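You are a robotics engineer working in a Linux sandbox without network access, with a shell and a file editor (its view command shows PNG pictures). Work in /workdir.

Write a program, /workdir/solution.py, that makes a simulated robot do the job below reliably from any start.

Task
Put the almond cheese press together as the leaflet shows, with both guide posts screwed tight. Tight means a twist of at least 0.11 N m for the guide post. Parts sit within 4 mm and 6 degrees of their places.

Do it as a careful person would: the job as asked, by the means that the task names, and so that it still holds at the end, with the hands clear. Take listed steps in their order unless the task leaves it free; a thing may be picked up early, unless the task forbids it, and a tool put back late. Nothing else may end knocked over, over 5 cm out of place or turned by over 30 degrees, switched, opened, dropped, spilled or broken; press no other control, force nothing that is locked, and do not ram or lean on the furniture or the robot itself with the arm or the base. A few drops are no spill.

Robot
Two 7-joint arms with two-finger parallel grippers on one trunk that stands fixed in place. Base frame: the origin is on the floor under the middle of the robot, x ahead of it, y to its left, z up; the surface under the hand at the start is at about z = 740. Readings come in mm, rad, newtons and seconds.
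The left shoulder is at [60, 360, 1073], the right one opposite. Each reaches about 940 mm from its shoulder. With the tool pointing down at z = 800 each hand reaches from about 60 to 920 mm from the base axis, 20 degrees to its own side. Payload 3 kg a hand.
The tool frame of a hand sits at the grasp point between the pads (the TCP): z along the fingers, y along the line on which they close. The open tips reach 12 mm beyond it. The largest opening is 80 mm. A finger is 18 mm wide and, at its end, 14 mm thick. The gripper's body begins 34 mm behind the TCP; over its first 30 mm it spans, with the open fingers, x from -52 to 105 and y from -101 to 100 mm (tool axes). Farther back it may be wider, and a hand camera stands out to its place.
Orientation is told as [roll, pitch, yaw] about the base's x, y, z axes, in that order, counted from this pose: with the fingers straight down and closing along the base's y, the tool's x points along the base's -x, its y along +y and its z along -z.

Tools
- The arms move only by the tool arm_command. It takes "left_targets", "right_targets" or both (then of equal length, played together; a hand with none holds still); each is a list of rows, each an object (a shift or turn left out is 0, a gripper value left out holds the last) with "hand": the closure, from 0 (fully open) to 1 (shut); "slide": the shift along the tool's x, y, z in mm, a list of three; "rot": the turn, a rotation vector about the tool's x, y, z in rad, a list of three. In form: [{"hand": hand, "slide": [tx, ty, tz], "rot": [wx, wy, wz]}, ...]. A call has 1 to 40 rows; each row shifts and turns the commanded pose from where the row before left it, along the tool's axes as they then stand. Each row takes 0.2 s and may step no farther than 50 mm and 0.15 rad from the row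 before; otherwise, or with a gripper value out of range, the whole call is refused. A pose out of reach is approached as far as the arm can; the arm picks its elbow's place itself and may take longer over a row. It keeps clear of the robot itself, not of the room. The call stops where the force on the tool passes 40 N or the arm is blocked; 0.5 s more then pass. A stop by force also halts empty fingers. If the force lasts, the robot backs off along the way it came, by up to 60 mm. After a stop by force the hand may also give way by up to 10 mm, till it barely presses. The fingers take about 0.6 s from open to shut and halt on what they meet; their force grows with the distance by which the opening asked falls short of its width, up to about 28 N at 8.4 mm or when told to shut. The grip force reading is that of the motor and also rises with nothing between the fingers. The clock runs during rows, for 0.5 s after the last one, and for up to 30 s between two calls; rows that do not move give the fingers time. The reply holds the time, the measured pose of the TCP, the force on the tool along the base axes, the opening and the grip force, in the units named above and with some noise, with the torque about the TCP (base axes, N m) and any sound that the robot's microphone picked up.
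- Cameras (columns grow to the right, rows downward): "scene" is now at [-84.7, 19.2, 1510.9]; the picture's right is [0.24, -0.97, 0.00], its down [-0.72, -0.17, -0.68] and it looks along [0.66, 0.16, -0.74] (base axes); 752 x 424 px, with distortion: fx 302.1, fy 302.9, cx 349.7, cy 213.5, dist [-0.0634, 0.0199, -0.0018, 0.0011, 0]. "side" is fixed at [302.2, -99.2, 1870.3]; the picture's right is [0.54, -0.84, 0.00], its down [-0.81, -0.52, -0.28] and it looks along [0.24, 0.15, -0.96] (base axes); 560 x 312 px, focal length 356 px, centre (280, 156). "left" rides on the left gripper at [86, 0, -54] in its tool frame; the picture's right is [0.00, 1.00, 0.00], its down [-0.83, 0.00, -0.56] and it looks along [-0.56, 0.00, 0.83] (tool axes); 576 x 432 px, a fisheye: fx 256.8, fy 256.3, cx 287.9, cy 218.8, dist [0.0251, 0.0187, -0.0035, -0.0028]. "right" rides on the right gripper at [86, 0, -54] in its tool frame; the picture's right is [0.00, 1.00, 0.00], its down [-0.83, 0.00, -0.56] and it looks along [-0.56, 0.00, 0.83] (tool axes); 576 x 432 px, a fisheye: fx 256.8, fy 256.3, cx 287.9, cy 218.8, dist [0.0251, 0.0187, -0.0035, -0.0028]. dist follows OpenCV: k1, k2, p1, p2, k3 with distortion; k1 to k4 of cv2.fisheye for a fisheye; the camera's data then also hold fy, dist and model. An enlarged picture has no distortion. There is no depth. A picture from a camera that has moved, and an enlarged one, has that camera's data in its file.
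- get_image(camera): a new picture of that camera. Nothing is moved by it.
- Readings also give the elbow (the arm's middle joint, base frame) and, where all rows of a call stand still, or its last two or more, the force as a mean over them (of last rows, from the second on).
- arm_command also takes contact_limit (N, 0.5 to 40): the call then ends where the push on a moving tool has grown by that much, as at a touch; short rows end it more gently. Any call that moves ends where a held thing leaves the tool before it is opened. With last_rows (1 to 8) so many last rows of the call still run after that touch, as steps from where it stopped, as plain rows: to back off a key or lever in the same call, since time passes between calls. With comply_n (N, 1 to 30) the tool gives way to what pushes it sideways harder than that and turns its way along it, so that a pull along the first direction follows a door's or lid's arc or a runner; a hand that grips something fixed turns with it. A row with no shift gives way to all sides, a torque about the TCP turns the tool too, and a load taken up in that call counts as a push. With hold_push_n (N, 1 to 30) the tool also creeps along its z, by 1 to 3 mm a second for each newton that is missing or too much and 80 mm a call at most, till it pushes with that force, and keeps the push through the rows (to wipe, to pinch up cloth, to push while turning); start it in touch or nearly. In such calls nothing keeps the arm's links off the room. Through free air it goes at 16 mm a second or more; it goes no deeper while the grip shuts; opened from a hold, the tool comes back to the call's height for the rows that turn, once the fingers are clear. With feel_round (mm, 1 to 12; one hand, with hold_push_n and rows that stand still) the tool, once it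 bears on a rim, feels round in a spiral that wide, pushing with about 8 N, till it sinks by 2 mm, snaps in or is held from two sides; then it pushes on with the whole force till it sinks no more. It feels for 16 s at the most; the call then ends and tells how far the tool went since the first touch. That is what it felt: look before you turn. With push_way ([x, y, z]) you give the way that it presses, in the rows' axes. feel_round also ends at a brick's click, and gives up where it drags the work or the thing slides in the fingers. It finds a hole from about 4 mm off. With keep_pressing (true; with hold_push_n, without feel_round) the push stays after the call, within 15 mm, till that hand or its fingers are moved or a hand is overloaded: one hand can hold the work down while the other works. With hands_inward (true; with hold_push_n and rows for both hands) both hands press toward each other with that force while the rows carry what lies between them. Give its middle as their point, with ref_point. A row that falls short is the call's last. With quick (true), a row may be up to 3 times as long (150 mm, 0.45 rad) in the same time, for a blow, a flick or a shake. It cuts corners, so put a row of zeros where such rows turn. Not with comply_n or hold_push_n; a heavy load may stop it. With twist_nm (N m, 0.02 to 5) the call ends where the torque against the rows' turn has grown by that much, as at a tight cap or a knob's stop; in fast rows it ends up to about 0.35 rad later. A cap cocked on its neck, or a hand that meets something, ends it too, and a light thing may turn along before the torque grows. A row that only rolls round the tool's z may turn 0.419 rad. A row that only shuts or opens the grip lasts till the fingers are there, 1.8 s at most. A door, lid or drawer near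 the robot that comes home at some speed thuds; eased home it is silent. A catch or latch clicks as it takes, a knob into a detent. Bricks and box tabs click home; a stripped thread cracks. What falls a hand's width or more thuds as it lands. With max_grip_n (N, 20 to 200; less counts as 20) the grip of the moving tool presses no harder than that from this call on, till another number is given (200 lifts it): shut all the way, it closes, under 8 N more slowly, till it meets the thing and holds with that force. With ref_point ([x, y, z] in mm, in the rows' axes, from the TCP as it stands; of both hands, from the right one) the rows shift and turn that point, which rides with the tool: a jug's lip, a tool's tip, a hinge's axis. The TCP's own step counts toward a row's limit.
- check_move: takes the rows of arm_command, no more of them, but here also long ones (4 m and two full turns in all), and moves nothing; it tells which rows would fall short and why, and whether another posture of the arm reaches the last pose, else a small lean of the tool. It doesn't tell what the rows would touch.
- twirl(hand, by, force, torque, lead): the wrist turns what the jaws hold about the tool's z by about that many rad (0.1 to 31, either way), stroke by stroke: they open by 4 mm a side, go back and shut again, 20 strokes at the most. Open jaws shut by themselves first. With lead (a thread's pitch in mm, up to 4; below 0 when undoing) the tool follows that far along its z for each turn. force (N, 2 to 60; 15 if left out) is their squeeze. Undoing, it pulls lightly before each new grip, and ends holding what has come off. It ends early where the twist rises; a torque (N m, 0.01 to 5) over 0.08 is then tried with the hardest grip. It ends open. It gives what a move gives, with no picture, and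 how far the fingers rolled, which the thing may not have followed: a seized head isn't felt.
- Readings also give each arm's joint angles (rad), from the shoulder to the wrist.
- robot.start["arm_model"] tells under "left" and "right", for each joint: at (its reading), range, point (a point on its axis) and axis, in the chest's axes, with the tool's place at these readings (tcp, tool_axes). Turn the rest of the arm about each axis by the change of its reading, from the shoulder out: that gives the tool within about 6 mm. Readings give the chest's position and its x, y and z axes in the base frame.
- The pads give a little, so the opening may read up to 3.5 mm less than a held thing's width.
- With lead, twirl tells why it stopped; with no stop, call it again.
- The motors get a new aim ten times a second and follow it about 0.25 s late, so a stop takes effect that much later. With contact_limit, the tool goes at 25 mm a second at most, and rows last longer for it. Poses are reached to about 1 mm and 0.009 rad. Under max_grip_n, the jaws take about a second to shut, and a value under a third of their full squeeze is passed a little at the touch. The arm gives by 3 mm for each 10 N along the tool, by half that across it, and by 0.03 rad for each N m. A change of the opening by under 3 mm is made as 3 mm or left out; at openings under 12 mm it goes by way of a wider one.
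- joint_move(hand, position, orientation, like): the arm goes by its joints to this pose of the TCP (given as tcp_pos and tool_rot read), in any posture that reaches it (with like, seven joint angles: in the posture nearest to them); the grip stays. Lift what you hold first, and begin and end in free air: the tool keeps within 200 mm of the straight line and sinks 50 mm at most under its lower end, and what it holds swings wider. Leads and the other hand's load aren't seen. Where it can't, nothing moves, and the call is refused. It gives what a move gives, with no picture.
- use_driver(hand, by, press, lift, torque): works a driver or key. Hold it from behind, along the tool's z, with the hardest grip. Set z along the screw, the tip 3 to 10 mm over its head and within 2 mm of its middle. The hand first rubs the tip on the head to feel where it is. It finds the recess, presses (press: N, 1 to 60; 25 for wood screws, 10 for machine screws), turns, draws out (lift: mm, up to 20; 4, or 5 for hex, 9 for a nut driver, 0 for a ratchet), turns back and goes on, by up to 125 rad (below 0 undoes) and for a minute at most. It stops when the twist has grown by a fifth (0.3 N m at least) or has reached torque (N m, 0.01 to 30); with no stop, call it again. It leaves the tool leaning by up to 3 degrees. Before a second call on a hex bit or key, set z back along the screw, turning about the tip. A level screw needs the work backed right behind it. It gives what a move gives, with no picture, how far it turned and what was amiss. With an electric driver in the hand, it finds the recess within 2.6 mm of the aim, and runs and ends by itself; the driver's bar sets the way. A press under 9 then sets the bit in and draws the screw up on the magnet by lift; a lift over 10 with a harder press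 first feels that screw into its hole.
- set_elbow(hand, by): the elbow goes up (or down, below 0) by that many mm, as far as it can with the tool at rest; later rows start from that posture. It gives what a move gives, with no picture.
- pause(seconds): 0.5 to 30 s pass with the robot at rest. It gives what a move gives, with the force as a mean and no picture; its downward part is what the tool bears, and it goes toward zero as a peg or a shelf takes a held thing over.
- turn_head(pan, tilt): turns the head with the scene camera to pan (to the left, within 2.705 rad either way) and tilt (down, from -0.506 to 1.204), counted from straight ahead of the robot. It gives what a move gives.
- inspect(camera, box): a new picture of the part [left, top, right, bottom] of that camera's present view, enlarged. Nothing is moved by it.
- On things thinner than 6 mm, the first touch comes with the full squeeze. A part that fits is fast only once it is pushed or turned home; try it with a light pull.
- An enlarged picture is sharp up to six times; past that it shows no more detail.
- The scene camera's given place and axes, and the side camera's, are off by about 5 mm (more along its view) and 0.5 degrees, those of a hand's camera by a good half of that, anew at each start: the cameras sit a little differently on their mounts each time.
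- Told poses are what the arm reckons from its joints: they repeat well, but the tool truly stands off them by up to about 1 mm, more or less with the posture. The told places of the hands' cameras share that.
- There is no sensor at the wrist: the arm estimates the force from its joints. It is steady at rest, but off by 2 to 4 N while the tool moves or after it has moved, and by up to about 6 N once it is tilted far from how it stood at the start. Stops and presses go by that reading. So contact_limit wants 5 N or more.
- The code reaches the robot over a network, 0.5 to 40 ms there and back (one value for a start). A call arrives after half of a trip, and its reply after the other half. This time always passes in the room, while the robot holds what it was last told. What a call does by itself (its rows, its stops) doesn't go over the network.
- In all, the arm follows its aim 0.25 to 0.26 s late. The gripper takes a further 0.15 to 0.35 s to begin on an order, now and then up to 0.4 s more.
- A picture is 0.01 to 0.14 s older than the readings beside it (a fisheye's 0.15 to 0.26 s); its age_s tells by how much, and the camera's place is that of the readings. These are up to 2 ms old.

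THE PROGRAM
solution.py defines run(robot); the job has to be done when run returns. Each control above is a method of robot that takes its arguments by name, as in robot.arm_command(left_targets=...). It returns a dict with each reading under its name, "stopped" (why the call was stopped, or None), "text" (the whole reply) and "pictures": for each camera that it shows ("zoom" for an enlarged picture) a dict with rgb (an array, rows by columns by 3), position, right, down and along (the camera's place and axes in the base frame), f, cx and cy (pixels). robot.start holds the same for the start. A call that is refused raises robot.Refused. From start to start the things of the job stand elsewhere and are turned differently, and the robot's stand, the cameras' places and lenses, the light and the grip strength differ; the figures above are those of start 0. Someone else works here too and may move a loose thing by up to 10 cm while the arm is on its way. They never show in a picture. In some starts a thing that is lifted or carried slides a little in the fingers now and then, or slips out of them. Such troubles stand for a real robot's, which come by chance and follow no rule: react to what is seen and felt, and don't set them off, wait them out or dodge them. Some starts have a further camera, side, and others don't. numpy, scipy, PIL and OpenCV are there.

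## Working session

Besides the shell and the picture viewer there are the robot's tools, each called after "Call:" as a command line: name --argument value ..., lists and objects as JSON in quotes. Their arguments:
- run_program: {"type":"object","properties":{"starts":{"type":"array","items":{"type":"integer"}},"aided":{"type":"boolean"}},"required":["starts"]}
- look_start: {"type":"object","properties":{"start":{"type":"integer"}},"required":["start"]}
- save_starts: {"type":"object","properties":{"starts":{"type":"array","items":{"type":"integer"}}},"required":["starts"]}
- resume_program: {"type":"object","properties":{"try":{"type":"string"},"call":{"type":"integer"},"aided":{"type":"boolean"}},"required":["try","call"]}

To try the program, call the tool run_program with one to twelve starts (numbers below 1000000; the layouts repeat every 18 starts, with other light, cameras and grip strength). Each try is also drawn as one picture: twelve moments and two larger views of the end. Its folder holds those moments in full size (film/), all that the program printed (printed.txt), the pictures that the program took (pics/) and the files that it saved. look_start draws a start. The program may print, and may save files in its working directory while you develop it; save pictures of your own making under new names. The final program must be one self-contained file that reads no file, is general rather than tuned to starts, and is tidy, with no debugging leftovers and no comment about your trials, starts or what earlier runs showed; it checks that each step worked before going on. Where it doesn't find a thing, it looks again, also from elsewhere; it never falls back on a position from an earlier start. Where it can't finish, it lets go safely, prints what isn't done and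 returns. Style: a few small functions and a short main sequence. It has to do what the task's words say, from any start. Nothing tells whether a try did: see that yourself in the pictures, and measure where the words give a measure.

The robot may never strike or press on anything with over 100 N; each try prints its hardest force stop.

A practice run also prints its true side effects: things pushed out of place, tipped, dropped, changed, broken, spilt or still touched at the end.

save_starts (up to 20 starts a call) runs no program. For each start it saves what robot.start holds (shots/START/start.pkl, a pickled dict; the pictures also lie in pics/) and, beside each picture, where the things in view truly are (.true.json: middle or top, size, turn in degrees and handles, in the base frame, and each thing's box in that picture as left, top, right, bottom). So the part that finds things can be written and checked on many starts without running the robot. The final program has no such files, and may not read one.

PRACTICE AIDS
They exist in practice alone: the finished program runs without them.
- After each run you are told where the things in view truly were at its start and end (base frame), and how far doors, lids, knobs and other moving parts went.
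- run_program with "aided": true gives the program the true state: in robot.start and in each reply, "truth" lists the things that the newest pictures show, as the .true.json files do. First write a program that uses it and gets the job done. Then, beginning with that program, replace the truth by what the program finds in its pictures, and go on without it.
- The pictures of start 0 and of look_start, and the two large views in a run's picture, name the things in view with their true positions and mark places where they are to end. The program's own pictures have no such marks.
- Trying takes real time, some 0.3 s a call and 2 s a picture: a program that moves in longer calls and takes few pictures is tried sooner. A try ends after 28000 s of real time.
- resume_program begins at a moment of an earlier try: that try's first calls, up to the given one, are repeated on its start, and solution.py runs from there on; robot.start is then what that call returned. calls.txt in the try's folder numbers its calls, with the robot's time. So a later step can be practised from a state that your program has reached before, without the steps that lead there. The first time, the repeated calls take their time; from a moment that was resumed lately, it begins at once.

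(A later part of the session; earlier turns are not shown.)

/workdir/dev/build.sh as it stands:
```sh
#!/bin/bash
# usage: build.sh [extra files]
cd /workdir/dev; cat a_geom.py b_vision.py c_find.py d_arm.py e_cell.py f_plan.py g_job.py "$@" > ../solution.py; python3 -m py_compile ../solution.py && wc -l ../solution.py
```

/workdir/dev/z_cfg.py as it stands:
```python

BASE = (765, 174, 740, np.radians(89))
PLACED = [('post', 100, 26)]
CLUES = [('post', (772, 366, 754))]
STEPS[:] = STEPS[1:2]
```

```bash
cd /workdir/dev; cat e_cell.py f_plan.py
```

```text
# ---------------------------------------------------------------- the work place

class Cell:
    """The robot and what it knows of the table."""

    def __init__(self, robot):
        self.robot = robot
        self.arms = [Arm(robot, "left"), Arm(robot, "right")]
        self.press, self.loose, self.clues = [], [], []
        self.bare = self.clutter = np.zeros((0, 3))
        self.correction, self.surveyed = np.eye(4), False

    def others(self, *things):
        return [t for t in self.press + self.loose if t not in things]

    def obstacles(self, *without):
        return np.vstack([self.clutter] + [t.surface() for t in self.others(*without)])

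    def lose(self, part, *poses):
        """Forget where a part is, and keep as clues where it was and may be."""
        (self.loose if part in self.loose else self.press).remove(part)
        self.clues += [part.at(T) for T in (part.T, *poses)]


def clearance(thing, points):
    """How far a thing is from the points and from the table."""
    near = points[norm(points[:, :2] - thing.xy, axis=1) < 280]
    return thing.distance(near).min(initial=thing.bottom() - TABLE)


def body(arm, T):
    """The hand at T with the wrist and the forearm's housing, which stands out toward the other arm."""
    x, y, _ = arm.wrist(T)
    side = -0.9 * arm.sign
    return Thing("hand", T, BODY + [Prism(130, 130, 140, 280, 65.0, x, y),
                                    Prism(116, 116, 150, 265, 58.0, x + side * y, y - side * x)])


def routes(arm, goal):
    """Ways up, across and down to the goal, the lowest first: direct, by a detour, or turning with a level hand."""
    for height in np.arange(min(arm.T[2, 3], goal[2, 3]), 1151, 15):
        first, last = (lifted(T, max(0, height - T[2, 3])) for T in (arm.T, goal))
        detours = [[]]
        if arm.load:
            x, y = (goal - arm.T)[:2, 3]
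            middle = np.array_split(arm.path(first, last, 25.0), 2)[1][0]
            detours += [[pose(*bow * np.array([-y, x]) / (norm([x, y]) + 1)) @ middle] for bow in (-130, 130)]
            detours += [[pose(-170) @ last], [pose(-170) @ first]]
        if max(lean(first), lean(last)) > 0.1:
            detours.append([pose(520, 150 * arm.sign, T[2, 3], heading(T)) for T in (first, last)])
        for detour in detours:
            yield [first, *detour, last]


def best_route(arm, goal, points):
    """The first clear route within easy reach, or else the clear one that strains the arm least."""
    def clear(T):
        moving = [body(arm, T), Thing("hand", T, fingers(arm.opening))]
        if arm.load:
            moving.append(arm.load.at(T @ arm.hold))
        return all(clearance(thing, points) > 20 for thing in moving)

    strained = []
    for stops in routes(arm, goal):
        poses = [T for a, b in zip(stops, stops[1:]) for T in arm.path(a, b, 25.0, 0.2)]
        strain = max(map(arm.strain, poses))
        if strain > 0:
            strained.append((strain, stops, poses))
        elif all(map(clear, poses)):
            return stops
    for _, stops, poses in sorted(strained, key=lambda route: route[0]):
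        if all(map(clear, poses)):
            return stops
    raise Trouble(f"the {arm.side} hand has no free way")


def travel(cell, arm, goal):
    """Go to the goal no higher than the hand and its load need to stay clear, the other arm aside."""
    for other in cell.arms:
        if other is not arm and goal is not arm.home:
            park(cell, other)
    arm.target = goal
    for T in (*best_route(arm, goal, cell.obstacles(arm.load)), goal):
        arm.move(T)


def park(cell, arm):
    if norm(arm.T[:3, 3] - arm.home[:3, 3]) > 20:
        travel(cell, arm, arm.home)
        arm.unwind()


def scene_views(cell):
    """With the arms aside: the head's whole picture and two enlarged halves of the table."""
    for arm in cell.arms:
        park(cell, arm)
    whole = cell.robot.get_image(camera="scene")["pictures"]["scene"]
    pics = [whole]
    for span in ((-470, 180), (0, 640)):
        uv = pixels(whole, camera_pose(whole), np.array([[x, y, z] for x, z in ((300, 740), (980, 840)) for y in span]))
        box = np.r_[uv.min(0), uv.max(0)].clip(0, whole["rgb"].shape[1::-1] * 2)
        pics.append(cell.robot.inspect(camera="scene", box=[int(b) for b in box])["pictures"]["zoom"])
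    return [View(pic, camera_pose(pic) @ cell.correction) for pic in pics]


def look_round(cell, arm, thing):
    """Pictures of a thing from several sides and heights, as far as the hand reaches."""
    x, y = thing.xy - arm.shoulder[:2]
    shifts, views = sorted(itertools.product(range(-240, 151, 30), range(-90, 91, 30)), key=norm), []
    for turn, height in ((0, 1080), (-1.5, 990), (-0.7, 1040), (0, 990), (0.7, 1040), (1.5, 990)):
        for shift in shifts:
            T = pose(*thing.xy, height, np.arctan2(y, x)) @ pose(*shift, yaw=turn) @ pose(-150)
            if arm.reaches(T):
                travel(cell, arm, T)
                views.append(arm.look([thing]))
                break
    if not views:
        raise Trouble(f"the {arm.side} camera cannot get near")
    return views


def align_pads(arm):
    """Shift a hand's camera so that it shows the finger pads where they are."""
    arm.grip(80)
    view = arm.look()
    view.blockers = []
    middle = arm.opening / 2 + 5.1
    pads = [Thing("pads", arm.T, [Prism(19.1, 8.4, -10, 4, 0.3, 0.0, y) for y in (-middle, middle)])]
    rough = search([view], pads, arm.T, grid_of((12, 1.5), (12, 1.5), (12, 1.5), 0, 0, 0))
    fine, _, quality = refine([view], shifted(pads, rough), arm.T, [2, 2, 2, 0, 0, 0], [], (1.5, 1.0, 0.7))
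    if quality < 0.5:
        raise Trouble(f"the {arm.side} camera does not show the finger pads")
    arm.mount = inv(fine @ rough @ arm.T) @ view.T


def align(views, base, sigma, mount, pivot=np.eye(4)):
    """Fit the base and a camera's mount together: first to where each view alone shows it, then to the edges."""
    points = base.core()
    seen = [view.pixels(carry(settle(view, [base], [], 40, 0.06), points)) for view in views]

    def gaps(x):
        moved, fix = carry(about(base.T, x[:6] * sigma), points), about(pivot, x[6:] * mount)
        return np.r_[x, np.ravel([pixels(v.pic, v.T @ fix, moved) - uv for v, uv in zip(views, seen)]) / 10]

    x = least_squares(gaps, np.zeros(12), loss="soft_l1", f_scale=0.5).x
    base.T, rough = base.T @ twist(x[:6] * sigma), about(pivot, x[6:] * mount)
    views = [corrected(v, rough) for v in views]
    move, fix, quality = refine(views, [base], base.T, sigma, [], (3, 2, 1.2, 0.7), mount, pivot)
    if quality < 0.5:
        raise Trouble("the pictures of the base do not agree")
    base.T = move @ base.T
    return rough @ fix


def find_base(cell, views):
    """Find the base in the head's pictures, or else from above with a hand."""
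    found = detect(views, "base", [])
    for arm in cell.arms:
        if not found:
            travel(cell, arm, pose(520, 150 * arm.sign, 1100))
            found = detect([arm.look()], "base", [])
    if not found:
        raise Trouble("the base is not to be seen")
    return found[0]


def calibrate(cell):
    """Find the base, and from it how the three cameras truly sit."""
    for arm in cell.arms:
        arm.move(lifted(arm.T, max(0, 1080 - arm.T[2, 3])))
        arm.move(arm.home)
        arm.unwind()
        align_pads(arm)
    cell.robot.turn_head(pan=0.12, tilt=0.82)
    _, *halves = scene_views(cell)
    base = find_base(cell, halves)
    for arm in cell.arms[::-1]:
        views = look_round(cell, arm, base.at(base.T @ np.diag([1.3, 1.6, 1, 1])))
        arm.mount = arm.mount @ align(views, base, [30, 30, 0, 0, 0, 0.05], [0] * 3 + [0.007] * 3, inv(arm.mount))
    view = max(halves, key=lambda v: in_sight(v, [base], []))
    cell.correction = cell.correction @ align([view], base, [0] * 6, [5, 5, 10] + [0.01] * 3)
    cell.press = [base]


def move_press(cell, move):
    for thing in cell.press:
        thing.T = move @ thing.T


def find_press(cell, views):
    """Follow the press, which may have been pushed aside."""
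    view = max(views, key=lambda v: in_sight(v, cell.press, []))
    wide = settle(view, cell.press, [], 120, 0.6)
    moves = [settle(view, shifted(cell.press, move), [], 9, 0.06) @ move for move in (np.eye(4), wide)]
    score, move = max(((likeness(view, shifted(cell.press, m), []), m) for m in moves), key=lambda fit: fit[0])
    if score < 0.3:
        raise Trouble("the press is not to be seen")
    move_press(cell, move)


def hunt(cell, kind):
    """Look from close by for a part that may lie in any way, first where it was last."""
    clues = [t for t in cell.clues if t.kind == kind]
    last = (clues + cell.press)[0].xy
    places = [np.array(p) for p in itertools.product((450, 750), (-280, -20, 240, 500))]
    for place in [last] + sorted(places, key=lambda p: norm(p - last)):
        arm = min(cell.arms, key=lambda a: norm(a.shoulder[:2] - place))
        views = look_round(cell, arm, Thing("area", pose(*place, TABLE), [rod(380, 0, 60)]))
        part = locate(views, kind, place, cell.others(), cell.bare, clues)
        if part:
            return part
    raise Trouble(f"a {kind} is nowhere to be seen")


def survey(cell):
    """Find the press and all loose things anew: with the head, and what that misses with the hands."""
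    whole, *halves = scene_views(cell)
    find_press(cell, halves)
    known = list(cell.press)
    for kind, count in COUNT.items():
        count -= sum(t.kind == kind for t in known)
        views = [whole] if kind == "leaflet" else halves
        hints = [t for t in cell.loose if t.kind == kind]
        if kind == "post":
            hints += [Thing(kind, t.T @ pose(x, 0, 14)) for t in known if t.kind == "stand" for x in (-32, 32)]
        found = confirm(itertools.product(views, hints), known)
        if len(found) < count:
            doubtful = any(t.kind == kind for t in cell.clues)
            (cell.clues if doubtful else found).extend(detect(views, kind, known + found))
        known += found[:count]
    cell.loose = known[len(cell.press):]
    cell.bare, cell.clutter = chart(halves, known)
    for kind in HOLDS:
        while sum(t.kind == kind for t in cell.others()) < COUNT[kind]:
            cell.loose.append(hunt(cell, kind))
            cell.bare, cell.clutter = chart(halves, cell.others())
    cell.clues, cell.surveyed = [], True


# ---------------------------------------------------------------- planning

HOVER = 60.0
SPARE = 14.0
ENVELOPE = Prism(222, 80, 26, 195, 20.0)
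Grasp = namedtuple("Grasp", "T width cost fitting")
SHUT = [Grasp(pose(pitch=pitch), -SPARE, 0, False) for pitch in (0, -0.3, 0.3, -0.6, -0.9)]
# Where the fingers may take a part: (x, y, z, yaw) in its frame, its width there, a cost,
# and how far the hand may lean when it fits the part that way (None: only to set it aside).
HOLDS = {
    "post": [((0, 0, 143, 0), 20, 0, 0.0)] + [((0, 0, z, 0), 20, 3, None) for z in (35, 85)],
    "tray": [((0, y, 22, 0), 2.5, 0, 0.3) for y in (-38.7, 38.7)],
    "mould": [((0, 0, 42, 0), 58, 0, 0.3), ((0, 0, 13, 0), 58, 3, None)],
    "follower": [((0, 0, 70, 0), 24, 0, 0.3), ((0, 0, 40, 0), 24, 3, None), ((0, 0, 6, 0), 49, 6, None)],
    "board": [((x, 0, 16, 0), 52, abs(x) / 30, 0.3) for x in (-24, -12, 0, 12, 24)]
    + [((48, 0, 33, yaw), 10, 1, None) for yaw in np.radians([-120, -105, -90, -75, -60, 60, 75, 90, 105, 120])],
    "weight": [((0, 0, 19, 0), 54, 0, 0.3)],
    "bar": [((0, 0, 16, 0), 30, 0, 0.3)] + [((x, 0, 16, 0), 30, abs(x) / 30, None) for x in (-60, -30, 30, 60)],
}
# The slant at which a round part lies on its side.
LYING = {"post": np.pi / 2, "mould": np.pi / 2, "follower": 1.765, "weight": np.pi / 2}
FLAT = ("tray", "board", "weight", "bar")


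@lru_cache(None)
def grasps(kind):
    """All grasps of a part, the best first; a round one can be taken at any slant, and by the finger tips."""
    points = Thing(kind, np.eye(4)).surface()
    slants, backs = (range(-20, 21), (0, 5, 10)) if kind in LYING else (range(-2, 6), (0, 3))
    options = [Grasp(pose(*place, pitch) @ pose(z=back), width, cost + 3 * abs(pitch) + back / 3,
                     most is not None and abs(pitch) <= most and not back)
               for place, width, cost, most in HOLDS[kind] for pitch in 0.15 * np.array(slants) for back in backs]
    return sorted((g for g in options if Thing("hand", g.T, BODY).distance(points).min() > 4), key=lambda g: g.cost)


def stance(arm, T, grasp, points, turnable):
    """The best way to hold a part at T by the grasp: (cost, the part's pose turned to suit)."""
    best = np.inf, None
    for yaw in np.radians(np.arange(0, 360, 15 if turnable else 180)):
        hand = T @ pose(yaw=yaw) @ grasp.T
        cost = (2 * lean(hand) + 20 * max(0, lean(hand) - 0.85)
                + 0.1 * arm.roll(hand) ** 2 + max(0, arm.stretch(hand) - 680) / 25)
        if cost < best[0] and lean(hand) < 1.0 and arm.reaches(hand) and arm.reaches(lifted(hand, HOVER)):
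            tips = Thing("hand", hand, fingers(min(80, grasp.width + SPARE)))
            room, tip_room = clearance(body(arm, hand), points), clearance(tips, points)
            cost += max(0, 25 - room) / 8 + max(0, 12 - tip_room) / 8 + max(0, 4.5 - tip_room)
            cost += 3 * sum(norm((hand - failed)[:2] @ [0, 30, 0, 1]) < 10 for failed in arm.failures) ** 2
            if cost < best[0] and room > 5 and tip_room > 2:
                best = cost, T @ pose(yaw=yaw)
    return best


Plan = namedtuple("Plan", "cost arm grasp start end")


def plan(cell, part, start, ends, into_press, later=False):
    """The best way for one hand to carry a part from start to one of the ends (cost, pose), or None.

    With later, the part is to be taken when the press has grown to its full height.
    """
    points, best = cell.obstacles(part), Plan(np.inf, None, None, None, None)
    crowd = np.vstack([points, carry(cell.press[0].T, skin(ENVELOPE))]) if later else points
    for grasp, arm in itertools.product(grasps(part.kind), cell.arms):
        if grasp.cost > best.cost or into_press and not grasp.fitting:
            continue
        taking, first = stance(arm, start, grasp, crowd, part.kind in ROUND)
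        for extra, end in ends:
            if grasp.cost + taking + extra < best.cost:
                putting, last = stance(arm, end, grasp, points, part.kind in ROUND)
                if grasp.cost + taking + extra + putting < best.cost:
                    best = Plan(grasp.cost + taking + extra + putting, arm, grasp, first, last)
    return best if best.arm else None


def free_spots(cell, part, slant=0.0):
    """Places on the bare table, between the arms, where the part could stand or lie: (cost, pose)."""
    taken, bare = cKDTree(cell.obstacles(part)[:, :2]), cKDTree(cell.bare[:, :2])
    yaws = (60, 135, 225, 300) if slant else (0,) if part.kind in ROUND else range(0, 180, 30)
    spots = []
    for x, y, yaw in itertools.product(range(350, 651, 25), range(-200, 351, 25), np.radians(yaws)):
        thing = part.at(pose(x, y, 0, yaw, slant))
        foot = thing.surface()[:, :2]
        room = taken.query(foot)[0].min()
        if room > 25 and np.mean(bare.query(foot)[0] < 10) > 0.5 and foot[:, 0].min() > 310:
            cost = max(0, 70 - room) / 15 + norm([x - 500, y - 50]) / 300 + abs(np.cos(yaw)) / 3
            spots.append((cost, lifted(thing.T, TABLE - thing.bottom())))
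    best = []
    for cost, T in sorted(spots, key=lambda spot: spot[0]):
        if len(best) < 16 and all(norm((T - other)[:2] * [60, 0, 60, 1]) > 70 for _, other in best):
            best.append((cost, T))
    return best


def staging(cell, part, slot):
    """Spots for a part on its way to a slot: first those where it stands ready, then those to stand it up from."""
    ready = [(cost + way.cost, T) for cost, T in free_spots(cell, part)
             if (way := plan(cell, part, T, [(0, slot)], True, later=True))]
    yield ready
    if part.kind in LYING:
        yield [(cost + way.cost, T) for cost, T in free_spots(cell, part, LYING[part.kind])
               if (way := plan(cell, part, T, ready[:3], False))]


def hindrances(cell, part, goals):
    """The loose parts that keep the hands from taking a part to one of the goals, the nearest first."""
    gaps = {t: t.distance(part.surface()).min() for t in cell.loose if t is not part and t.kind in HOLDS}
    near, cleared = sorted((t for t in gaps if gaps[t] < 110), key=gaps.get), copy.copy(cell)
    cleared.loose = [t for t in cell.loose if t not in near]
    return near if plan(cleared, part, part.T, goals, False) else []


# A push starts with the shut fingers at the origin of its frame; its stroke is counted in the frame's axes.
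Push = namedtuple("Push", "cost frame stroke outcome")


def tippings(cell, part):
    """The pushes that lay a flat part from its edge onto its foot; they rise, so that it tips rather than slides."""
    height, thickness = part.solids[0].width, part.solids[0].high
    for side in (-1, 1) if part.kind in REVERSIBLE else (-1,):
        x, y, _ = side * part.T[:3, 2]
        frame = pose(*(part.T @ pose(z=thickness / 2))[:2, 3], TABLE, np.arctan2(y, x))
        fallen = frame @ pose((thickness + height) / 2, yaw=np.pi / 2)
        room = part.at(fallen).distance(cell.obstacles(part)).min()
        if room > 0 and (part.kind not in LYING or plan(cell, part, fallen, free_spots(cell, part)[:3], False)):
            behind = frame @ pose(-thickness / 2 - 20, 0, height + 1)
            yield Push(max(0, 20 - room), behind, [11 + 0.85 * height, 0, 0.55 * thickness], fallen)


def shoves(cell, part, goals):
    """The pushes that slide a part over the table to where a hand can take it to one of the goals."""
    points = cell.obstacles(part)
    least = min(2, part.distance(points).min() - 2)
    for yaw, length in itertools.product(np.radians(range(0, 360, 30)), (30, 45, 60, 120, 210)):
        frame = pose(*part.middle[:2], TABLE, yaw)
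        x, y, _ = carry(inv(frame), part.surface()).T
        poses = [pose(*step * frame[:3, 0]) @ part.T for step in range(15, length + 1, 15)]
        if part.bottom() < TABLE + 3 and all(part.at(T).distance(points).min() > least for T in poses):
            if way := plan(cell, part, poses[-1], goals, False):
                behind = frame @ pose(x[abs(y) < 20].min() - 18, 0, 18)
                yield Push(way.cost + length / 40, behind, [length + 6, 0, 0], poses[-1])
```

```bash
cd /workdir/dev; cat g_job.py; cat z_dev.py z_res2.py
```

```text
# ---------------------------------------------------------------- handling

def glance(cell, arm, part):
    """From above a part: bring it and its neighbours up to date, or find that it has gone."""
    view = arm.look()
    for thing in cell.loose:
        if thing.kind != "leaflet" and thing.distance(part.T[None, :3, 3]) < 200:
            move = follow(view, [thing], cell.others(thing), 12)
            if move is not None:
                thing.T = move @ thing.T
            elif thing is part:
                cell.lose(part)
                raise Trouble(f"the {part.kind} is not where it was")
    move = follow(arm.look([part]), [part], cell.others(part), 3)
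    if move is not None:
        part.T = move @ part.T


def check_hold(arm):
    """Make sure that the load is in the fingers, and find how it sits there."""
    part = arm.load
    view = arm.look([part], 24)
    if not arm.holds():
        raise Trouble(f"the {part.kind} slipped out of the fingers")
    yaw = 0.01 * (part.kind not in ROUND)
    held = refine([view], [part], arm.T, [1, 1, 1, 0.002, 0.002, yaw], [], (1.5, 1.0, 0.7))[0]
    grid = grid_of((7.5, 1.5), 0, (15, 1.5), 0, (0.21, 0.015), 0)
    slid = search([view], [part], arm.T, grid[grid[:, 2] <= 0])
    slid = refine([view], shifted([part], slid), arm.T, [2, 1, 2, 0.005, 0.02, yaw], [], (1.5, 1.0, 0.7))[0] @ slid
    scores = [likeness(view, shifted([part], move), []) for move in (held, slid)]
    if max(scores) > 0.3:
        sank = scores[1] > scores[0] + 0.05 and (slid @ arm.T - arm.T)[2, 3] < 1
        part.T = (slid if sank else held) @ part.T
        arm.hold = inv(arm.T) @ part.T


def take(cell, part, way):
    arm, grasp = way.arm, way.grasp
    part.T = way.start
    arm.grip(grasp.width + SPARE)
    travel(cell, arm, lifted(part.T @ grasp.T, HOVER))
    glance(cell, arm, part)
    goal = part.T @ grasp.T
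    arm.way = way._replace(start=part.T)
    arm.move(lifted(goal, HOVER), 1.5)
    arm.lower(goal)
    if arm.T[2, 3] < goal[2, 3] + 3:
        arm.grip(0)
    if not arm.holds():
        cell.lose(part)
        raise Trouble(f"the fingers did not close on the {part.kind}")
    x, _, z = (inv(arm.T) @ goal)[:3, 3]
    arm.load, arm.hold = part, pose(x, 0, z) @ inv(grasp.T)
    if arm.go(lifted(arm.T, 30), 8.0):
        raise Trouble(f"the {part.kind} did not come up")
    check_hold(arm)


def bring_down(arm, end, depth):
    """Lower the load from depth above the pose end till it touches; returns how high it then is."""
    arm.move(lifted(end @ inv(arm.hold), depth + 14), 1.5)
    arm.go(arm.aim(lifted(end, depth + 4)), 4.0)
    arm.lower(arm.aim(lifted(end, -6)))
    return arm.load.T[2, 3] - end[2, 3]


def release(arm):
    arm.load = None
    arm.grip(arm.way.grasp.width + SPARE)
    arm.way = None
    arm.move(lifted(arm.T, HOVER))


def set_down(cell, arm, end):
    part, depth = arm.load, 14 * (arm.load.kind == "post")
    travel(cell, arm, lifted(end @ inv(arm.hold), depth + 25))
    check_hold(arm)
    if bring_down(arm, end, depth) > 5 or not arm.holds():
        raise Trouble(f"the {part.kind} did not come down in its spot")
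    release(arm)
    part.T = end
    glance(cell, arm, part)


def push(cell, part, pushes):
    """Make the best of the pushes on a part and look where it has gone; returns whether a hand could."""
    options = []
    for option, arm, tips in itertools.product(pushes, cell.arms, SHUT):
        shift = pose(*option.frame[:3, :3] @ option.stroke)
        points = np.vstack([cell.obstacles(), carry(inv(shift), cell.obstacles(part))])
        cost, start = stance(arm, option.frame, tips, points, True)
        if start is not None:
            options.append((cost + option.cost, arm, start @ tips.T, shift, option.outcome))
    if not options:
        return False
    _, arm, start, shift, outcome = min(options, key=lambda option: option[0])
    arm.grip(0)
    travel(cell, arm, lifted(start, HOVER))
    arm.move(lifted(start, HOVER), 1.5)
    arm.lower(start)
    arm.lower(shift @ arm.T)
    arm.move(lifted(arm.T, HOVER))
    cell.lose(part, outcome)
    survey(cell)
    return True


def relocate(cell, part, spots):
    """Carry a part to the best of the spots; returns whether a hand could."""
    if way := plan(cell, part, part.T, spots, False):
        take(cell, part, way)
        set_down(cell, way.arm, way.end)
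    return way is not None


def set_aside(cell, part, slot):
    """Make the next move that brings a part nearer to being fitted."""
    if part.kind in FLAT and abs(part.T[2, 2]) < 0.35 and push(cell, part, tippings(cell, part)):
        return
    goals = []
    for spots in staging(cell, part, slot):
        if relocate(cell, part, spots):
            return
        goals += spots[:3]
    for other in hindrances(cell, part, goals):
        spots = [(cost, T) for cost, T in free_spots(cell, other) if part.distance(other.at(T).core()).min() > 130]
        if relocate(cell, other, spots):
            return
    if not push(cell, part, shoves(cell, part, goals)):
        raise Trouble(f"no hand can get at the {part.kind}")


def let_go(cell, arm):
    """Lower whatever is still between the fingers till it rests, and draw the open hand up."""
    if arm.load:
        if arm.opening > 1.2:
            arm.lower(lifted(arm.T, TABLE - 5 - arm.load.bottom()))
        cell.lose(arm.load, arm.way.start, arm.way.end)
    release(arm)


def free_hands(cell):
    """Put back what a hand still holds, or else let it go where it is."""
    for arm in cell.arms:
        if arm.load:
            arm.command([{}])
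            if arm.holds():
                with suppress(Trouble):
                    set_down(cell, arm, arm.way.start)
        if arm.way:
            let_go(cell, arm)


def persist(cell, action, *arguments):
    """Try an action till it works, freeing the hands and looking round after each failure."""
    for arm in cell.arms:
        arm.failures = []
    for _ in range(10):
        try:
            free_hands(cell)
            for arm in cell.arms:
                if abs(arm.joints[2]) > 1.1:
                    park(cell, arm)
            if cell.press and not cell.surveyed:
                survey(cell)
            return action(cell, *arguments)
        except Trouble as trouble:
            print(f"Setback: {trouble}.")
            cell.surveyed = False
            for arm in cell.arms:
                arm.failures.append(arm.target)
    raise Trouble("the setbacks did not end")


def withdraw(cell):
    """Free the hands and take them aside."""
    try:
        free_hands(cell)
        for arm in cell.arms:
            park(cell, arm)
    except Trouble as trouble:
        print(f"A hand may not be clear: {trouble}.")


# ---------------------------------------------------------------- the press

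THREAD, PITCH, TIGHT = 5.0, 1.25, 0.19
# For each part: what carries it, how high its place is on that, and how far it sinks in on the way there.
Seat = namedtuple("Seat", "support height depth")
SEATS = {"post": Seat("base", 26 + THREAD, 8), "tray": Seat("base", 26, 5), "mould": Seat("tray", 4, 20),
         "follower": Seat("mould", 4, 51), "board": Seat("base", 109, 86), "weight": Seat("board", 16, 26),
         "bar": Seat("base", 177, 18)}
# The leaflet's order, with each part's place along the press.
STEPS = [("post", 100), ("post", -100), ("tray", 0), ("mould", 38), ("mould", -38), ("follower", 38),
         ("follower", -38), ("board", 0), ("weight", 48), ("weight", -48), ("bar", 0)]


def slot_of(cell, kind, x):
    """The pose in which a part belongs, x along the press, and the things that guide it there."""
    base, seat = cell.press[0], SEATS[kind]
    target = carry(base.T, np.array([x, 0, 0]))[:2]
    support = min((t for t in cell.press if t.kind == seat.support), key=lambda t: norm(t.xy - target))
    guides = [t for t in cell.press if t.kind == "post"] if kind in ("board", "bar") else [support]
    return support.T @ pose(x * (kind != "follower"), 0, seat.height), guides


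def in_place(part, slot):
    off = inv(slot) @ part.T
    return (norm(off[:2, 3]) < 4 and -THREAD - 2 < off[2, 3] < 3.5 and lean(off) < 0.06
            and (part.kind in ROUND or abs(off[1, 0]) < 0.06))


def track_press(cell, arm):
    """Follow the press in the hand's wide view; returns how it has moved."""
    move = follow(arm.look(), cell.press, cell.loose, 30, 0.15)
    if move is None:
        raise Trouble("the press is not where it was")
    move_press(cell, move)
    return move


def sight(cell, way, guides, height):
    """Measure the guides with the empty hand that high over the way's end; returns how they have moved."""
    way.arm.grip(way.grasp.width + SPARE)
    travel(cell, way.arm, lifted(way.end @ way.grasp.T, height))
    rough = track_press(cell, way.arm)
    fine = follow(way.arm.look(guides), guides, cell.others(*guides), 3, 0.015)
    return rough if fine is None else fine @ rough


def check_seat(cell, arm, part, end):
    """Make sure in the hand's camera that the part sits in its place."""
    part.T, others = end, cell.others(part)
    view = arm.look([part], 24)
    rough = search([view], [part], end, grid_of((6, 1.5), (6, 1.5), (6, 1.5), 0, 0, 0), others)
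    fine = refine([view], shifted([part], rough), end, [2, 2, 2, 0.02, 0.02, 0.02], others)[0]
    seen = part.at(fine @ rough @ end)
    if likeness(view, [seen], others) < 0.3 or not in_place(seen, end):
        cell.lose(part)
        raise Trouble(f"the {part.kind} is not seen in its place")


def coax(arm, end):
    """Help a load that has stopped short: press on it and, if it does not give, feel round for the way in."""
    stuck = arm.T[2, 3]
    arm.press()
    check_hold(arm)
    if arm.T[2, 3] > stuck - 2 and arm.load.T[2, 3] > end[2, 3] + 2:
        arm.press(feel_round=3)
    arm.lower(arm.aim(lifted(end, -6)))
    check_hold(arm)


def insert(cell, arm, end):
    """Lower the load into its place, measuring it anew each time it won't go home."""
    part, seat = arm.load, SEATS[arm.load.kind]
    travel(cell, arm, lifted(end @ inv(arm.hold), seat.depth + 25))
    for _ in range(3):
        check_hold(arm)
        if bring_down(arm, end, seat.depth) > 2:
            coax(arm, end)
        if -4 < part.T[2, 3] - end[2, 3] < 2.5 and arm.holds():
            release(arm)
            return check_seat(cell, arm, part, end)
        arm.go(lifted(arm.T, end[2, 3] + seat.depth + 25 - part.T[2, 3]), 6.0)
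    raise Trouble(f"the {part.kind} does not go home")


def nearest(cell, kind, slot):
    return min((t for t in cell.loose if t.kind == kind), key=lambda t: norm(t.xy - slot[:2, 3]))


def prepare(cell, kind, x, later=False):
    """Move the next part of a kind till a hand can fit it: (the part, the way to do so)."""
    for _ in range(4):
        slot = slot_of(cell, kind, x)[0]
        part = nearest(cell, kind, slot)
        way = plan(cell, part, part.T, [(0, slot)], True, later)
        if way and not (later and part.T[2, 3] > TABLE + 2):
            return part, way
        set_aside(cell, part, slot)
    raise Trouble(f"no hand can fit the {kind}")


def screw(cell, post, x):
    """Turn a post that stands on its stud till it is down and tight."""
    way = plan(cell, post, post.T, [(0, post.T)], True)
    if not way:
        raise Trouble("no hand can get at the post")
    arm, goal = way.arm, sight(cell, way, [post], HOVER) @ way.end @ way.grasp.T
    arm.way = way
    arm.move(lifted(goal, HOVER), 1.5)
    arm.lower(goal)
    stopped = None
    for _ in range(6):
        if not stopped and arm.call("twirl", hand=arm.side, by=30, force=20, torque=0.07, lead=PITCH):
            stopped = arm.call("twirl", hand=arm.side, by=0.3, force=60, torque=TIGHT, lead=PITCH)
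    release(arm)
    post.T = lifted(slot_of(cell, "post", x)[0], -THREAD)
    track_press(cell, arm)
    check_seat(cell, arm, post, post.T)
    if "torque asked" not in (stopped or ""):
        raise Trouble("the post is not tight")


def fit(cell, kind, x):
    """Put a part of a kind in its place, x along the press, unless one is there."""
    slot = slot_of(cell, kind, x)[0]
    part = next((t for t in cell.others() if t.kind == kind and in_place(t, slot)), None)
    if not part:
        part, way = prepare(cell, kind, x)
        height = 25 + SEATS[kind].depth * (kind in ("board", "bar"))
        end = sight(cell, way, slot_of(cell, kind, x)[1], height) @ way.end
        take(cell, part, way._replace(end=end))
        insert(cell, way.arm, end)
    if part in cell.loose:
        cell.loose.remove(part)
        cell.press.append(part)
    if kind == "post":
        screw(cell, part, x)


def run(robot):
    cell, steps = Cell(robot), list(STEPS)
    try:
        persist(cell, calibrate)
        for kind in ("board", "bar"):
            with suppress(Trouble):
                persist(cell, prepare, kind, 0, True)
        while steps:
            persist(cell, fit, *steps[0])
            steps.pop(0)
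        persist(cell, survey)
        print("The press is together.")
    except Exception as trouble:
        print(f"Stopped: {trouble}. Not done: {', '.join(kind for kind, _ in steps) or 'the last check'}.")
    withdraw(cell)




# ================================================================ development only
import functools, pickle, time, traceback, warnings
warnings.filterwarnings('ignore', message='Gimbal')
LOG = open('log.txt', 'w')
NAMES = {'press base': 'base', 'drip tray': 'tray', 'cheese mould': 'mould', 'follower': 'follower', 'iron weight': 'weight',
         'pressing board': 'board', 'tie bar': 'bar', 'guide post': 'post', 'peg block': 'stand', 'cheese press leaflet': 'leaflet'}
DEV = {'n': 0, 'depth': 0, 'truth': [], 'pic': 0, 'fit': 0}
DROPS, DROP_ROWS = [], (3, 26)
np.set_printoptions(precision=2, suppress=True, linewidth=200)


def log(*a):
    LOG.write('  ' * DEV['depth'] + ' '.join(str(x) for x in a) + '\n'); LOG.flush()


def pv(T):
    r = Rotation.from_matrix(T[:3, :3]).as_euler('xyz')
    return '(%.1f %.1f %.1f | %.3f %.3f %.3f)' % (*T[:3, 3], *r[::-1])


def tv(T):
    return '[%.2f %.2f %.2f | %.4f %.4f %.4f]' % (*T[:3, 3], *Rotation.from_matrix(T[:3, :3]).as_rotvec())


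def vs_truth(t):
    c = [q for q in DEV['truth'] if NAMES.get(q['name']) == t.kind]
    if not c or t.kind == 'leaflet':
        return ''
    q = min(c, key=lambda q: norm(np.array(q['centre'][:2]) - t.xy))
    return 'TRUE %s z%s yaw %s tilt %s err %s' % (q['centre'][:2], q['foot_top_z'], q['yaw'], q['tilt'], t.xy - q['centre'][:2])


def show(x):
    if isinstance(x, Thing): return x.kind + pv(x.T)
    if isinstance(x, Arm): return x.side
    if isinstance(x, Cell): return ''
    if type(x).__name__ == 'Plan': return 'Plan(%.2f %s g%s w%s from %s to %s)' % (x.cost, x.arm.side, pv(x.grasp.T), x.grasp.width, pv(x.start), pv(x.end))
    if type(x).__name__ == 'generator': return ''
    if isinstance(x, list): return ' '.join(show(y) for y in x)
    if isinstance(x, np.ndarray) and x.shape == (4, 4): return pv(x)
    return str(x)[:120]


def forearm(start, side, r):
    cell = DEV.get('cell')
    if not cell or not cell.press or 'arm_model' not in start: return
    m, M, P, A = start['arm_model'][side], np.eye(4), [], []
    for q, at, p, a in zip(r[side + '_joint angles'], m['at'], m['point'], m['axis']):
        P.append(carry(M, np.array(p)) + [0, 0, 1073]); A.append(M[:3, :3] @ a)
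        M = M @ about(pose(*p), np.r_[0, 0, 0, np.array(a) * (q - at)])
    W, E, a = P[5], P[3], A[5] * (1 if side == 'right' else -1)
    A[4] = A[4] * (1 if side == 'right' else -1)
    arm = cell.arms[side == 'right']
    pts = cell.obstacles(arm.load)
    def cap(p, q, rad):
        t = np.clip((pts - p) @ (q - p) / ((q - p) @ (q - p)), 0, 1)
        return (norm(pts - p - t[:, None] * (q - p), axis=1) - rad).min()
    d = min(cap(W - 10 * a, W + 85 * a, 52), cap(W + 85 * a, W + 70 * a - 200 * A[4], 48), cap(W - 200 * A[4], E, 60))
    T = pose(*r[side + '_tcp_pos'], *r[side + '_tool_rot'][::-1])
    s = body(arm, T).solids[-1]
    off = norm(carry(T, np.array([s.x, s.y, 207])) - W - 79 * a)
    if d < 40: log('FOREARM gap %.0f model gap %.0f off %.0f' % (d, clearance(body(arm, T), pts), off))
    DEV['off'] = max(DEV.get('off', 0), off * (T[2, 3] < 860))


class Spy:
    def __init__(s, robot):
        s._r, s.start, s.Refused = robot, robot.start, robot.Refused
        DEV['truth'] = robot.start.get('truth', [])

    def __getattr__(s, name):
        def call(**kw):
            arm = next((a for a in DEV['cell'].arms if a.load and a.side + '_targets' in kw), None)
            rows = kw[arm.side + '_targets'] if arm else []
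            if arm and DEV.get('drop') is not None and arm.load.kind in DROPS and 'slide' in rows[0] and DEV['drop'] < len(rows):
                k, DEV['drop'] = DEV['drop'], None
                DROPS.remove(arm.load.kind)
                rows = [dict(x) for x in rows[:k + 3]]
                rows[k]['hand'] = max(0, 1 - (arm.way.grasp.width + 10) / 80)
                s._r.arm_command(**{arm.side + '_targets': rows})
                r = s._r.arm_command(**{arm.side + '_targets': [{'hand': 1.0}]})
                r['stopped'] = 'DEV DROP: the held thing left the tool'
                DEV['n'] += 1
            else:
                if arm and DEV.get('drop') is not None and 'slide' in rows[0]: DEV['drop'] -= len(rows)
                r = getattr(s._r, name)(**kw)
            DEV['n'] += 1
            if r.get('truth'):
                DEV['truth'] = r['truth']
            side = kw.get('hand') or next((k[:-8] for k in kw if k.endswith('_targets')), None)
            opts = {k: v for k, v in kw.items() if not k.endswith('_targets')}
            if name in ('get_image', 'inspect'):
                DEV['pic'] += 1
                log('#%d' % DEV['n'], name, opts, 'pic', DEV['pic'])
            elif side and side + '_tcp_pos' in r:
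                rows = kw.get(side + '_targets', [])
                if rows != [{}] or r['stopped']:
                    log('#%d t%.0f' % (DEV['n'], r['t']), name[:5], side[0], len(rows), opts or '', r[side + '_tcp_pos'], r[side + '_tool_rot'], 'F', r[side + '_contact_force'],
                        'w', r[side + '_grip_width'], 'q', np.round(r[side + '_joint angles'], 1)[:3], (r['stopped'] or '')[:90])
                forearm(s.start, side, r)
                extra = [l for l in r['text'].splitlines() if not l.startswith(('left_', 'right_', 't:', 'chest', 'head pan')) and 'joints allow' not in l and 'force on the tool changed' not in l]
                if extra: log('   TEXT', ' / '.join(extra)[:700])
            else:
                log('#%d' % DEV['n'], name, opts, r.get('text', '')[:100].replace('\n', ' '))
            return r
        return call


def traced(name):
    f = globals()[name]
    @functools.wraps(f)
    def g(*a, **k):
        if name == 'glance': DEV['part'] = a[2]
        if name == 'calibrate': DEV['cell'] = a[0]
        if False and [f.name for f in traceback.extract_stack()].count('insert'):
            c, v = DEV['cell'], a[0].look()
            m = settle(v, c.press, c.loose, 30, 0.15)
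            log('LOADED', a[0].load.kind, 'shift', (m @ c.press[0].T - c.press[0].T)[:2, 3], 'like %.2f sight %.2f' % (likeness(v, shifted(c.press, m), c.loose), in_sight(v, c.press, c.loose)),
                'off-like', np.array([likeness(v, shifted(c.press, settle(v, shifted(c.press, pose(*d)), c.loose, 6, 0.05) @ pose(*d)), c.loose) for d in ((40, 0), (0, 40), (-40, 0), (0, -40))]))
        if name == 'take' and a[1].kind in DROPS:
            DEV['drop'] = int(DEV['rng'].integers(*((4, 14) if a[1].kind == 'post' else DROP_ROWS)))
        log('>', name, *[show(x) for x in a]); DEV['depth'] += 1
        try:
            r = f(*a, **k)
            if name in ('seated', 'bring_down'): log('=', name, r)
            return r
        except Trouble as e:
            log('!! TROUBLE', e); raise
        finally:
            DEV['depth'] -= 1
            if name == 'survey':
                for t in a[0].press + a[0].loose: log('   ', show(t), vs_truth(t))
            if name == 'calibrate':
                log('corr', [tv(x.mount) for x in a[0].arms], tv(a[0].correction))
            if name == 'check_hold' and a[0].load:
                log('hold', a[0].load.kind, tv(a[0].hold @ a[0].way.grasp.T), vs_truth(a[0].load))
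    globals()[name] = g


for _n in ('calibrate', 'survey', 'glance', 'check_hold', 'take', 'release', 'set_down', 'set_aside', 'sight', 'screw', 'insert', 'fit',
           'check_seat', 'bring_down', 'find_press', 'hunt', 'push', 'withdraw', 'let_go'):
    if _n in globals(): traced(_n)

_refine = refine
def refine(views, things, frame, sigma, others=(), *a, **k):
    move, fix, q = _refine(views, things, frame, sigma, others, *a, **k)
    names = [f.name for f in traceback.extract_stack()]
    if 'confirm' not in names and 'locate' not in names and not ('glance' in names and views[0].pic.get('model') and things[0] is not DEV.get('part') and norm(things[0].xy - DEV['part'].xy) > 20):
        t = things[0].at(move @ things[0].T)
        v = corrected(views[0], fix)
        DEV['fit'] += 1
        log('fit%d' % DEV['fit'], show(t), 'd', tv(inv(things[0].T) @ t.T), 'q %.2f like %.2f' % (q, likeness(v, shifted(things, move), others)), vs_truth(t))
        im = cv2.resize(v.pic['rgb'], None, fx=1.5, fy=1.5)
        for u in v.edges(shifted(things, move), others)[1]:
            cv2.circle(im, tuple(int(x) for x in ((u + 0.5) * 1.5 - 0.5) * 8), 8, (255, 0, 255), -1, cv2.LINE_AA, 3)
        cv2.putText(im, 'fit%d %s q%.2f' % (DEV['fit'], t.kind, q), (5, 22), 0, 0.8, (255, 255, 0), 2)
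        cv2.imwrite('fit%03d.jpg' % DEV['fit'], im[..., ::-1], [cv2.IMWRITE_JPEG_QUALITY, 85])
    return move, fix, q


_locate = locate
def locate(views, kind, place, known, bare, clues):
    t0 = time.process_time()
    part = _locate(views, kind, place, known, bare, clues)
    DEV['fit'] += 1
    pack = lambda ts: [(t.kind, t.T, [tuple(s) for s in t.solids]) for t in ts]
    pickle.dump(dict(views=[(v.pic, v.T, pack(v.blockers)) for v in views], kind=kind, place=place, known=pack(known), clues=pack(clues), bare=bare, truth=DEV['truth']),
                open('hunt%03d.pkl' % DEV['fit'], 'wb'))
    log('LOCATE hunt%03d' % DEV['fit'], kind, place, '%.0fs' % (time.process_time() - t0), part and (show(part), 'mid', part.middle, 'tilt %.0f' % np.degrees(lean(part.T)),
        np.array([likeness(v, [part], known) for v in views])), [(q['centre'], q['tilt'], q['foot_top_z']) for q in DEV['truth'] if NAMES.get(q['name']) == kind])
    return part


_run = run
def run(robot):
    t0 = time.time()
    DEV['rng'] = np.random.default_rng(int(robot.start['pictures']['scene']['rgb'].sum()))
    try:
        _run(Spy(robot))
    except Exception:
        log(traceback.format_exc()); print(traceback.format_exc()[-600:])
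    log('worst housing offset %.0f' % DEV.get('off', 0))
    print('real %.0f s cpu %.0f s' % (time.time() - t0, time.process_time()))


def calibrate(cell):
    DEV['cell'] = cell
    for arm in cell.arms:
        align_pads(arm)
    b = pose(*BASE)
    cell.press = [Thing('base', b)] + [Thing(k, b @ pose(x, 0, z)) for k, x, z in PLACED]
    cell.clues = [Thing(k, pose(*p)) for k, p in CLUES]
    _, *halves = scene_views(cell)
    view = max(halves, key=lambda v: in_sight(v, cell.press, []))
    m = settle(view, cell.press, [], 20, 0.06)
    log('head off', tv(m))
    cell.correction = inv(view.T) @ inv(m) @ view.T


_run2 = run
def run(robot):
    robot.start['pictures'] = {s: robot.get_image(camera=s)['pictures'][s] for s in ('left', 'right', 'scene')}
    _run2(robot)


_prepare = prepare
def prepare(cell, kind, x, later=False):
    return None if later else _prepare(cell, kind, x)
```

```bash
cd /workdir/dev; ./build.sh z_dev.py z_res2.py z_cfg.py; ls /workdir | head -30; ls /workdir/tries 2>/dev/null | tail -30
```

```text
1712 ../solution.py
__pycache__
dev
pics
runs
shots
solution.py
start0
```

Call:
resume_program --try "039_start241" --call 166 --aided true

```text
start 241: the program ran to its end; ended at 1102 s after 318 calls; force stops 0; side effects: none; picture: runs/041_start241/film.png
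truly, at the start (base frame, mm): press base middle [766.0, 173.0, 759.0], turned -90.0 degrees; drip tray middle [567.0, 251.0, 752.0], turned -9.0 degrees; cheese mould middle [767.0, -30.0, 767.0], turned -98.0 degrees; follower middle [910.0, -115.0, 777.0], turned -2.0 degrees; iron weight middle [807.0, -197.0, 755.0], turned -34.0 degrees; cheese mould middle [693.0, -120.0, 767.0], turned -21.0 degrees; follower middle [498.0, -196.0, 777.0], turned 104.0 degrees; iron weight middle [707.0, -233.0, 755.0], turned -1.0 degrees; pressing board middle [875.0, 188.0, 761.0], turned -91.0 degrees; tie bar middle [572.0, 43.0, 748.0], turned 70.0 degrees; guide post middle [785.0, 429.0, 838.0], turned -101.0 degrees; guide post middle [772.0, 366.0, 838.0], turned -101.0 degrees; peg block middle [778.0, 398.0, 754.0], turned -101.0 degrees; carrying knob middle [733.0, 580.0, 792.0], turned -90.0 degrees; cheese press leaflet middle [1017.0, 170.0, 873.0], turned -91.0 degrees
truly, at the end (base frame, mm): press base middle [764.0, 173.0, 759.0], turned -92.0 degrees; drip tray middle [567.0, 250.0, 752.0], turned -10.0 degrees; cheese mould middle [767.0, -30.0, 767.0], turned -98.0 degrees; follower middle [910.0, -115.0, 777.0], turned -2.0 degrees; iron weight middle [807.0, -197.0, 755.0], turned -34.0 degrees; cheese mould middle [693.0, -120.0, 767.0], turned -21.0 degrees; follower middle [498.0, -196.0, 777.0], turned 104.0 degrees; iron weight middle [707.0, -233.0, 755.0], turned -1.0 degrees; pressing board middle [400.0, 50.0, 761.0], turned 90.0 degrees; tie bar middle [572.0, 43.0, 748.0], turned 70.0 degrees; guide post middle [761.0, 74.0, 851.0], turned 143.0 degrees; guide post middle [767.0, 273.0, 851.0], turned -73.0 degrees; teal stick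 lid middle [650.0, 680.0, 804.0], turned 0.0 degrees
Setback: the left hand was stopped: stopped in row 4 (left hand): the held thing left the tool; the commanded pose is now the measured one.
The press is together.
real 603 s cpu 233 s
```

```bash
cd /workdir/runs/041_start241; grep -n "LOCATE\|TROUBLE\|> hunt\|> set_aside\|> take\|> screw\|> fit" log.txt | cut -c1-330
```

```text
20:  > hunt  post
33:    LOCATE hunt007 post [772. 366.] 17s None [([364.0, 592.0, 750.0], 90, [736.0, 764.0]), ([766.0, 274.0, 851.0], 0, [766.0, 935.0])]
46:    LOCATE hunt008 post [750 240] 23s None [([364.0, 592.0, 750.0], 90, [736.0, 764.0]), ([766.0, 274.0, 851.0], 0, [766.0, 935.0])]
59:    LOCATE hunt009 post [750 500] 16s None [([364.0, 592.0, 750.0], 90, [736.0, 764.0]), ([766.0, 274.0, 851.0], 0, [766.0, 935.0])]
73:    LOCATE hunt010 post [450 240] 19s None [([364.0, 592.0, 750.0], 90, [736.0, 764.0]), ([766.0, 274.0, 851.0], 0, [766.0, 935.0])]
89:    LOCATE hunt011 post [450 500] 16s ('post(418.7 656.8 750.0 | -2.277 1.569 -0.000)', 'mid', array([363.84, 592.5 , 750.15]), 'tilt 90', array([0.77, 0.84, 0.81, 0.79, 0.73, 0.71])) [([364.0, 592.0, 750.0], 90, [736.0, 764.0]), ([766.0, 274.0, 851.0], 0, [766.0, 935.0])]
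104:> fit  post -100
105:  > set_aside  post(418.7 656.8 750.0 | -2.277 1.569 -0.000) (763.0 73.9 771.0 | 1.553 0.000 0.000)
106:    > take  post(418.7 656.8 750.0 | -2.277 1.569 -0.000) Plan(28.47 left g(-10.0 0.0 35.7 | 0.000 -1.500 0.000) w20 from (418.7 656.8 750.0 | -2.277 1.569 -0.000) to (350.0 -150.0 750.0 | 0.000 1.571 1.047))
148:  > set_aside  post(350.4 -150.4 750.0 | 0.000 1.571 1.049) (763.0 73.9 771.0 | 1.553 0.000 0.000)
149:    > take  post(350.4 -150.4 750.0 | 0.000 1.571 1.049) Plan(14.51 right g(-7.8 0.0 149.2 | 0.000 -0.900 0.000) w20 from (350.4 -150.4 750.0 | 0.000 1.571 1.049) to (500.0 125.0 740.0 | 2.094 0.000 0.000))
202:  > take  post(499.2 124.0 740.0 | 2.094 0.000 0.000) Plan(0.00 left g(0.0 0.0 143.0 | 0.000 0.000 0.000) w20 from (499.2 124.0 740.0 | -1.309 0.000 0.000) to (763.2 74.4 771.0 | -1.060 0.000 0.000))
221:    !! TROUBLE the left hand was stopped: stopped in row 4 (left hand): the held thing left the tool; the commanded pose is now the measured one
222:  !! TROUBLE the left hand was stopped: stopped in row 4 (left hand): the held thing left the tool; the commanded pose is now the measured one
237:  > hunt  post
251:    LOCATE hunt037 post [618.07 103.  ] 32s ('post(537.5 95.1 778.7 | 2.840 1.376 -3.142)', 'mid', array([616.7 ,  70.49, 762.38]), 'tilt 101', array([0.81, 0.66, 0.7 , 0.8 , 0.76, 0.75])) [([617.0, 70.0, 762.0], 101, [734.0, 790.0]), ([766.0, 274.0, 851.0], 0, [766.0, 935.0])]
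266:> fit  post -100
267:  > set_aside  post(537.5 95.1 778.7 | 2.840 1.376 -3.142) (763.1 74.1 771.0 | 1.553 0.000 0.000)
268:    > take  post(537.5 95.1 778.7 | 2.840 1.376 -3.142) Plan(26.26 left g(-10.0 0.0 142.2 | 3.142 -1.492 3.142) w20 from (537.5 95.1 778.7 | 2.840 1.376 -3.142) to (375.0 250.0 750.0 | 0.000 1.571 -1.047))
307:  > set_aside  post(374.9 250.5 750.0 | 0.000 1.571 -1.047) (763.1 74.1 771.0 | 1.553 0.000 0.000)
308:    > take  post(374.9 250.5 750.0 | 0.000 1.571 -1.047) Plan(14.67 left g(-7.8 0.0 149.2 | 0.000 -0.900 0.000) w20 from (374.9 250.5 750.0 | 0.000 1.571 -1.047) to (500.0 125.0 740.0 | -1.833 0.000 0.000))
355:  > take  post(500.2 125.8 740.0 | -1.833 0.000 0.000) Plan(0.02 left g(0.0 0.0 143.0 | 0.000 0.000 0.000) w20 from (500.2 125.8 740.0 | -1.309 0.000 0.000) to (763.2 74.7 771.0 | -1.583 0.000 0.000))
389:  > screw  post(763.2 74.7 771.0 | -1.583 0.000 0.000) -100
```

```bash
cd /workdir/dev; ls ../runs | tail -30; sed -n 525,545p ../runs/036_start230/calls.txt | cut -c1-200; cat ../runs/036_start230/printed.txt
```

```text
035_start221
035_start222
036_start224
036_start225
036_start226
036_start227
036_start228
036_start229
036_start230
036_start231
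036_start232
036_start233
036_start234
036_start235
037_start230
038_start230
039_start236
039_start237
039_start238
039_start239
039_start240
039_start241
039_start242
039_start243
039_start244
039_start245
039_start246
039_start247
040_start241
041_start241
525 976.2 s arm_command
526 981.0 s arm_command
527 982.6 s arm_command
528 983.9 s arm_command
529 984.6 s arm_command
530 984.6 s inspect
531 987.2 s arm_command
532 988.5 s arm_command
533 990.0 s arm_command
534 990.9 s arm_command
535 995.5 s arm_command
536 995.6 s get_image
537 995.6 s inspect
538 995.6 s inspect
539 1001.0 s arm_command
540 1001.7 s arm_command
541 1002.4 s arm_command
542 1002.4 s inspect
543 1005.3 s arm_command
544 1006.0 s arm_command
545 1006.1 s inspect
Setback: the right hand was stopped: stopped in row 5 (right hand): the held thing left the tool; the commanded pose is now the measured one.
Setback: the left hand was stopped: stopped in row 4 (left hand): the held thing left the tool; the commanded pose is now the measured one.
Setback: no hand can fit the weight.
Setback: no hand can fit the weight.
The press is together.
```

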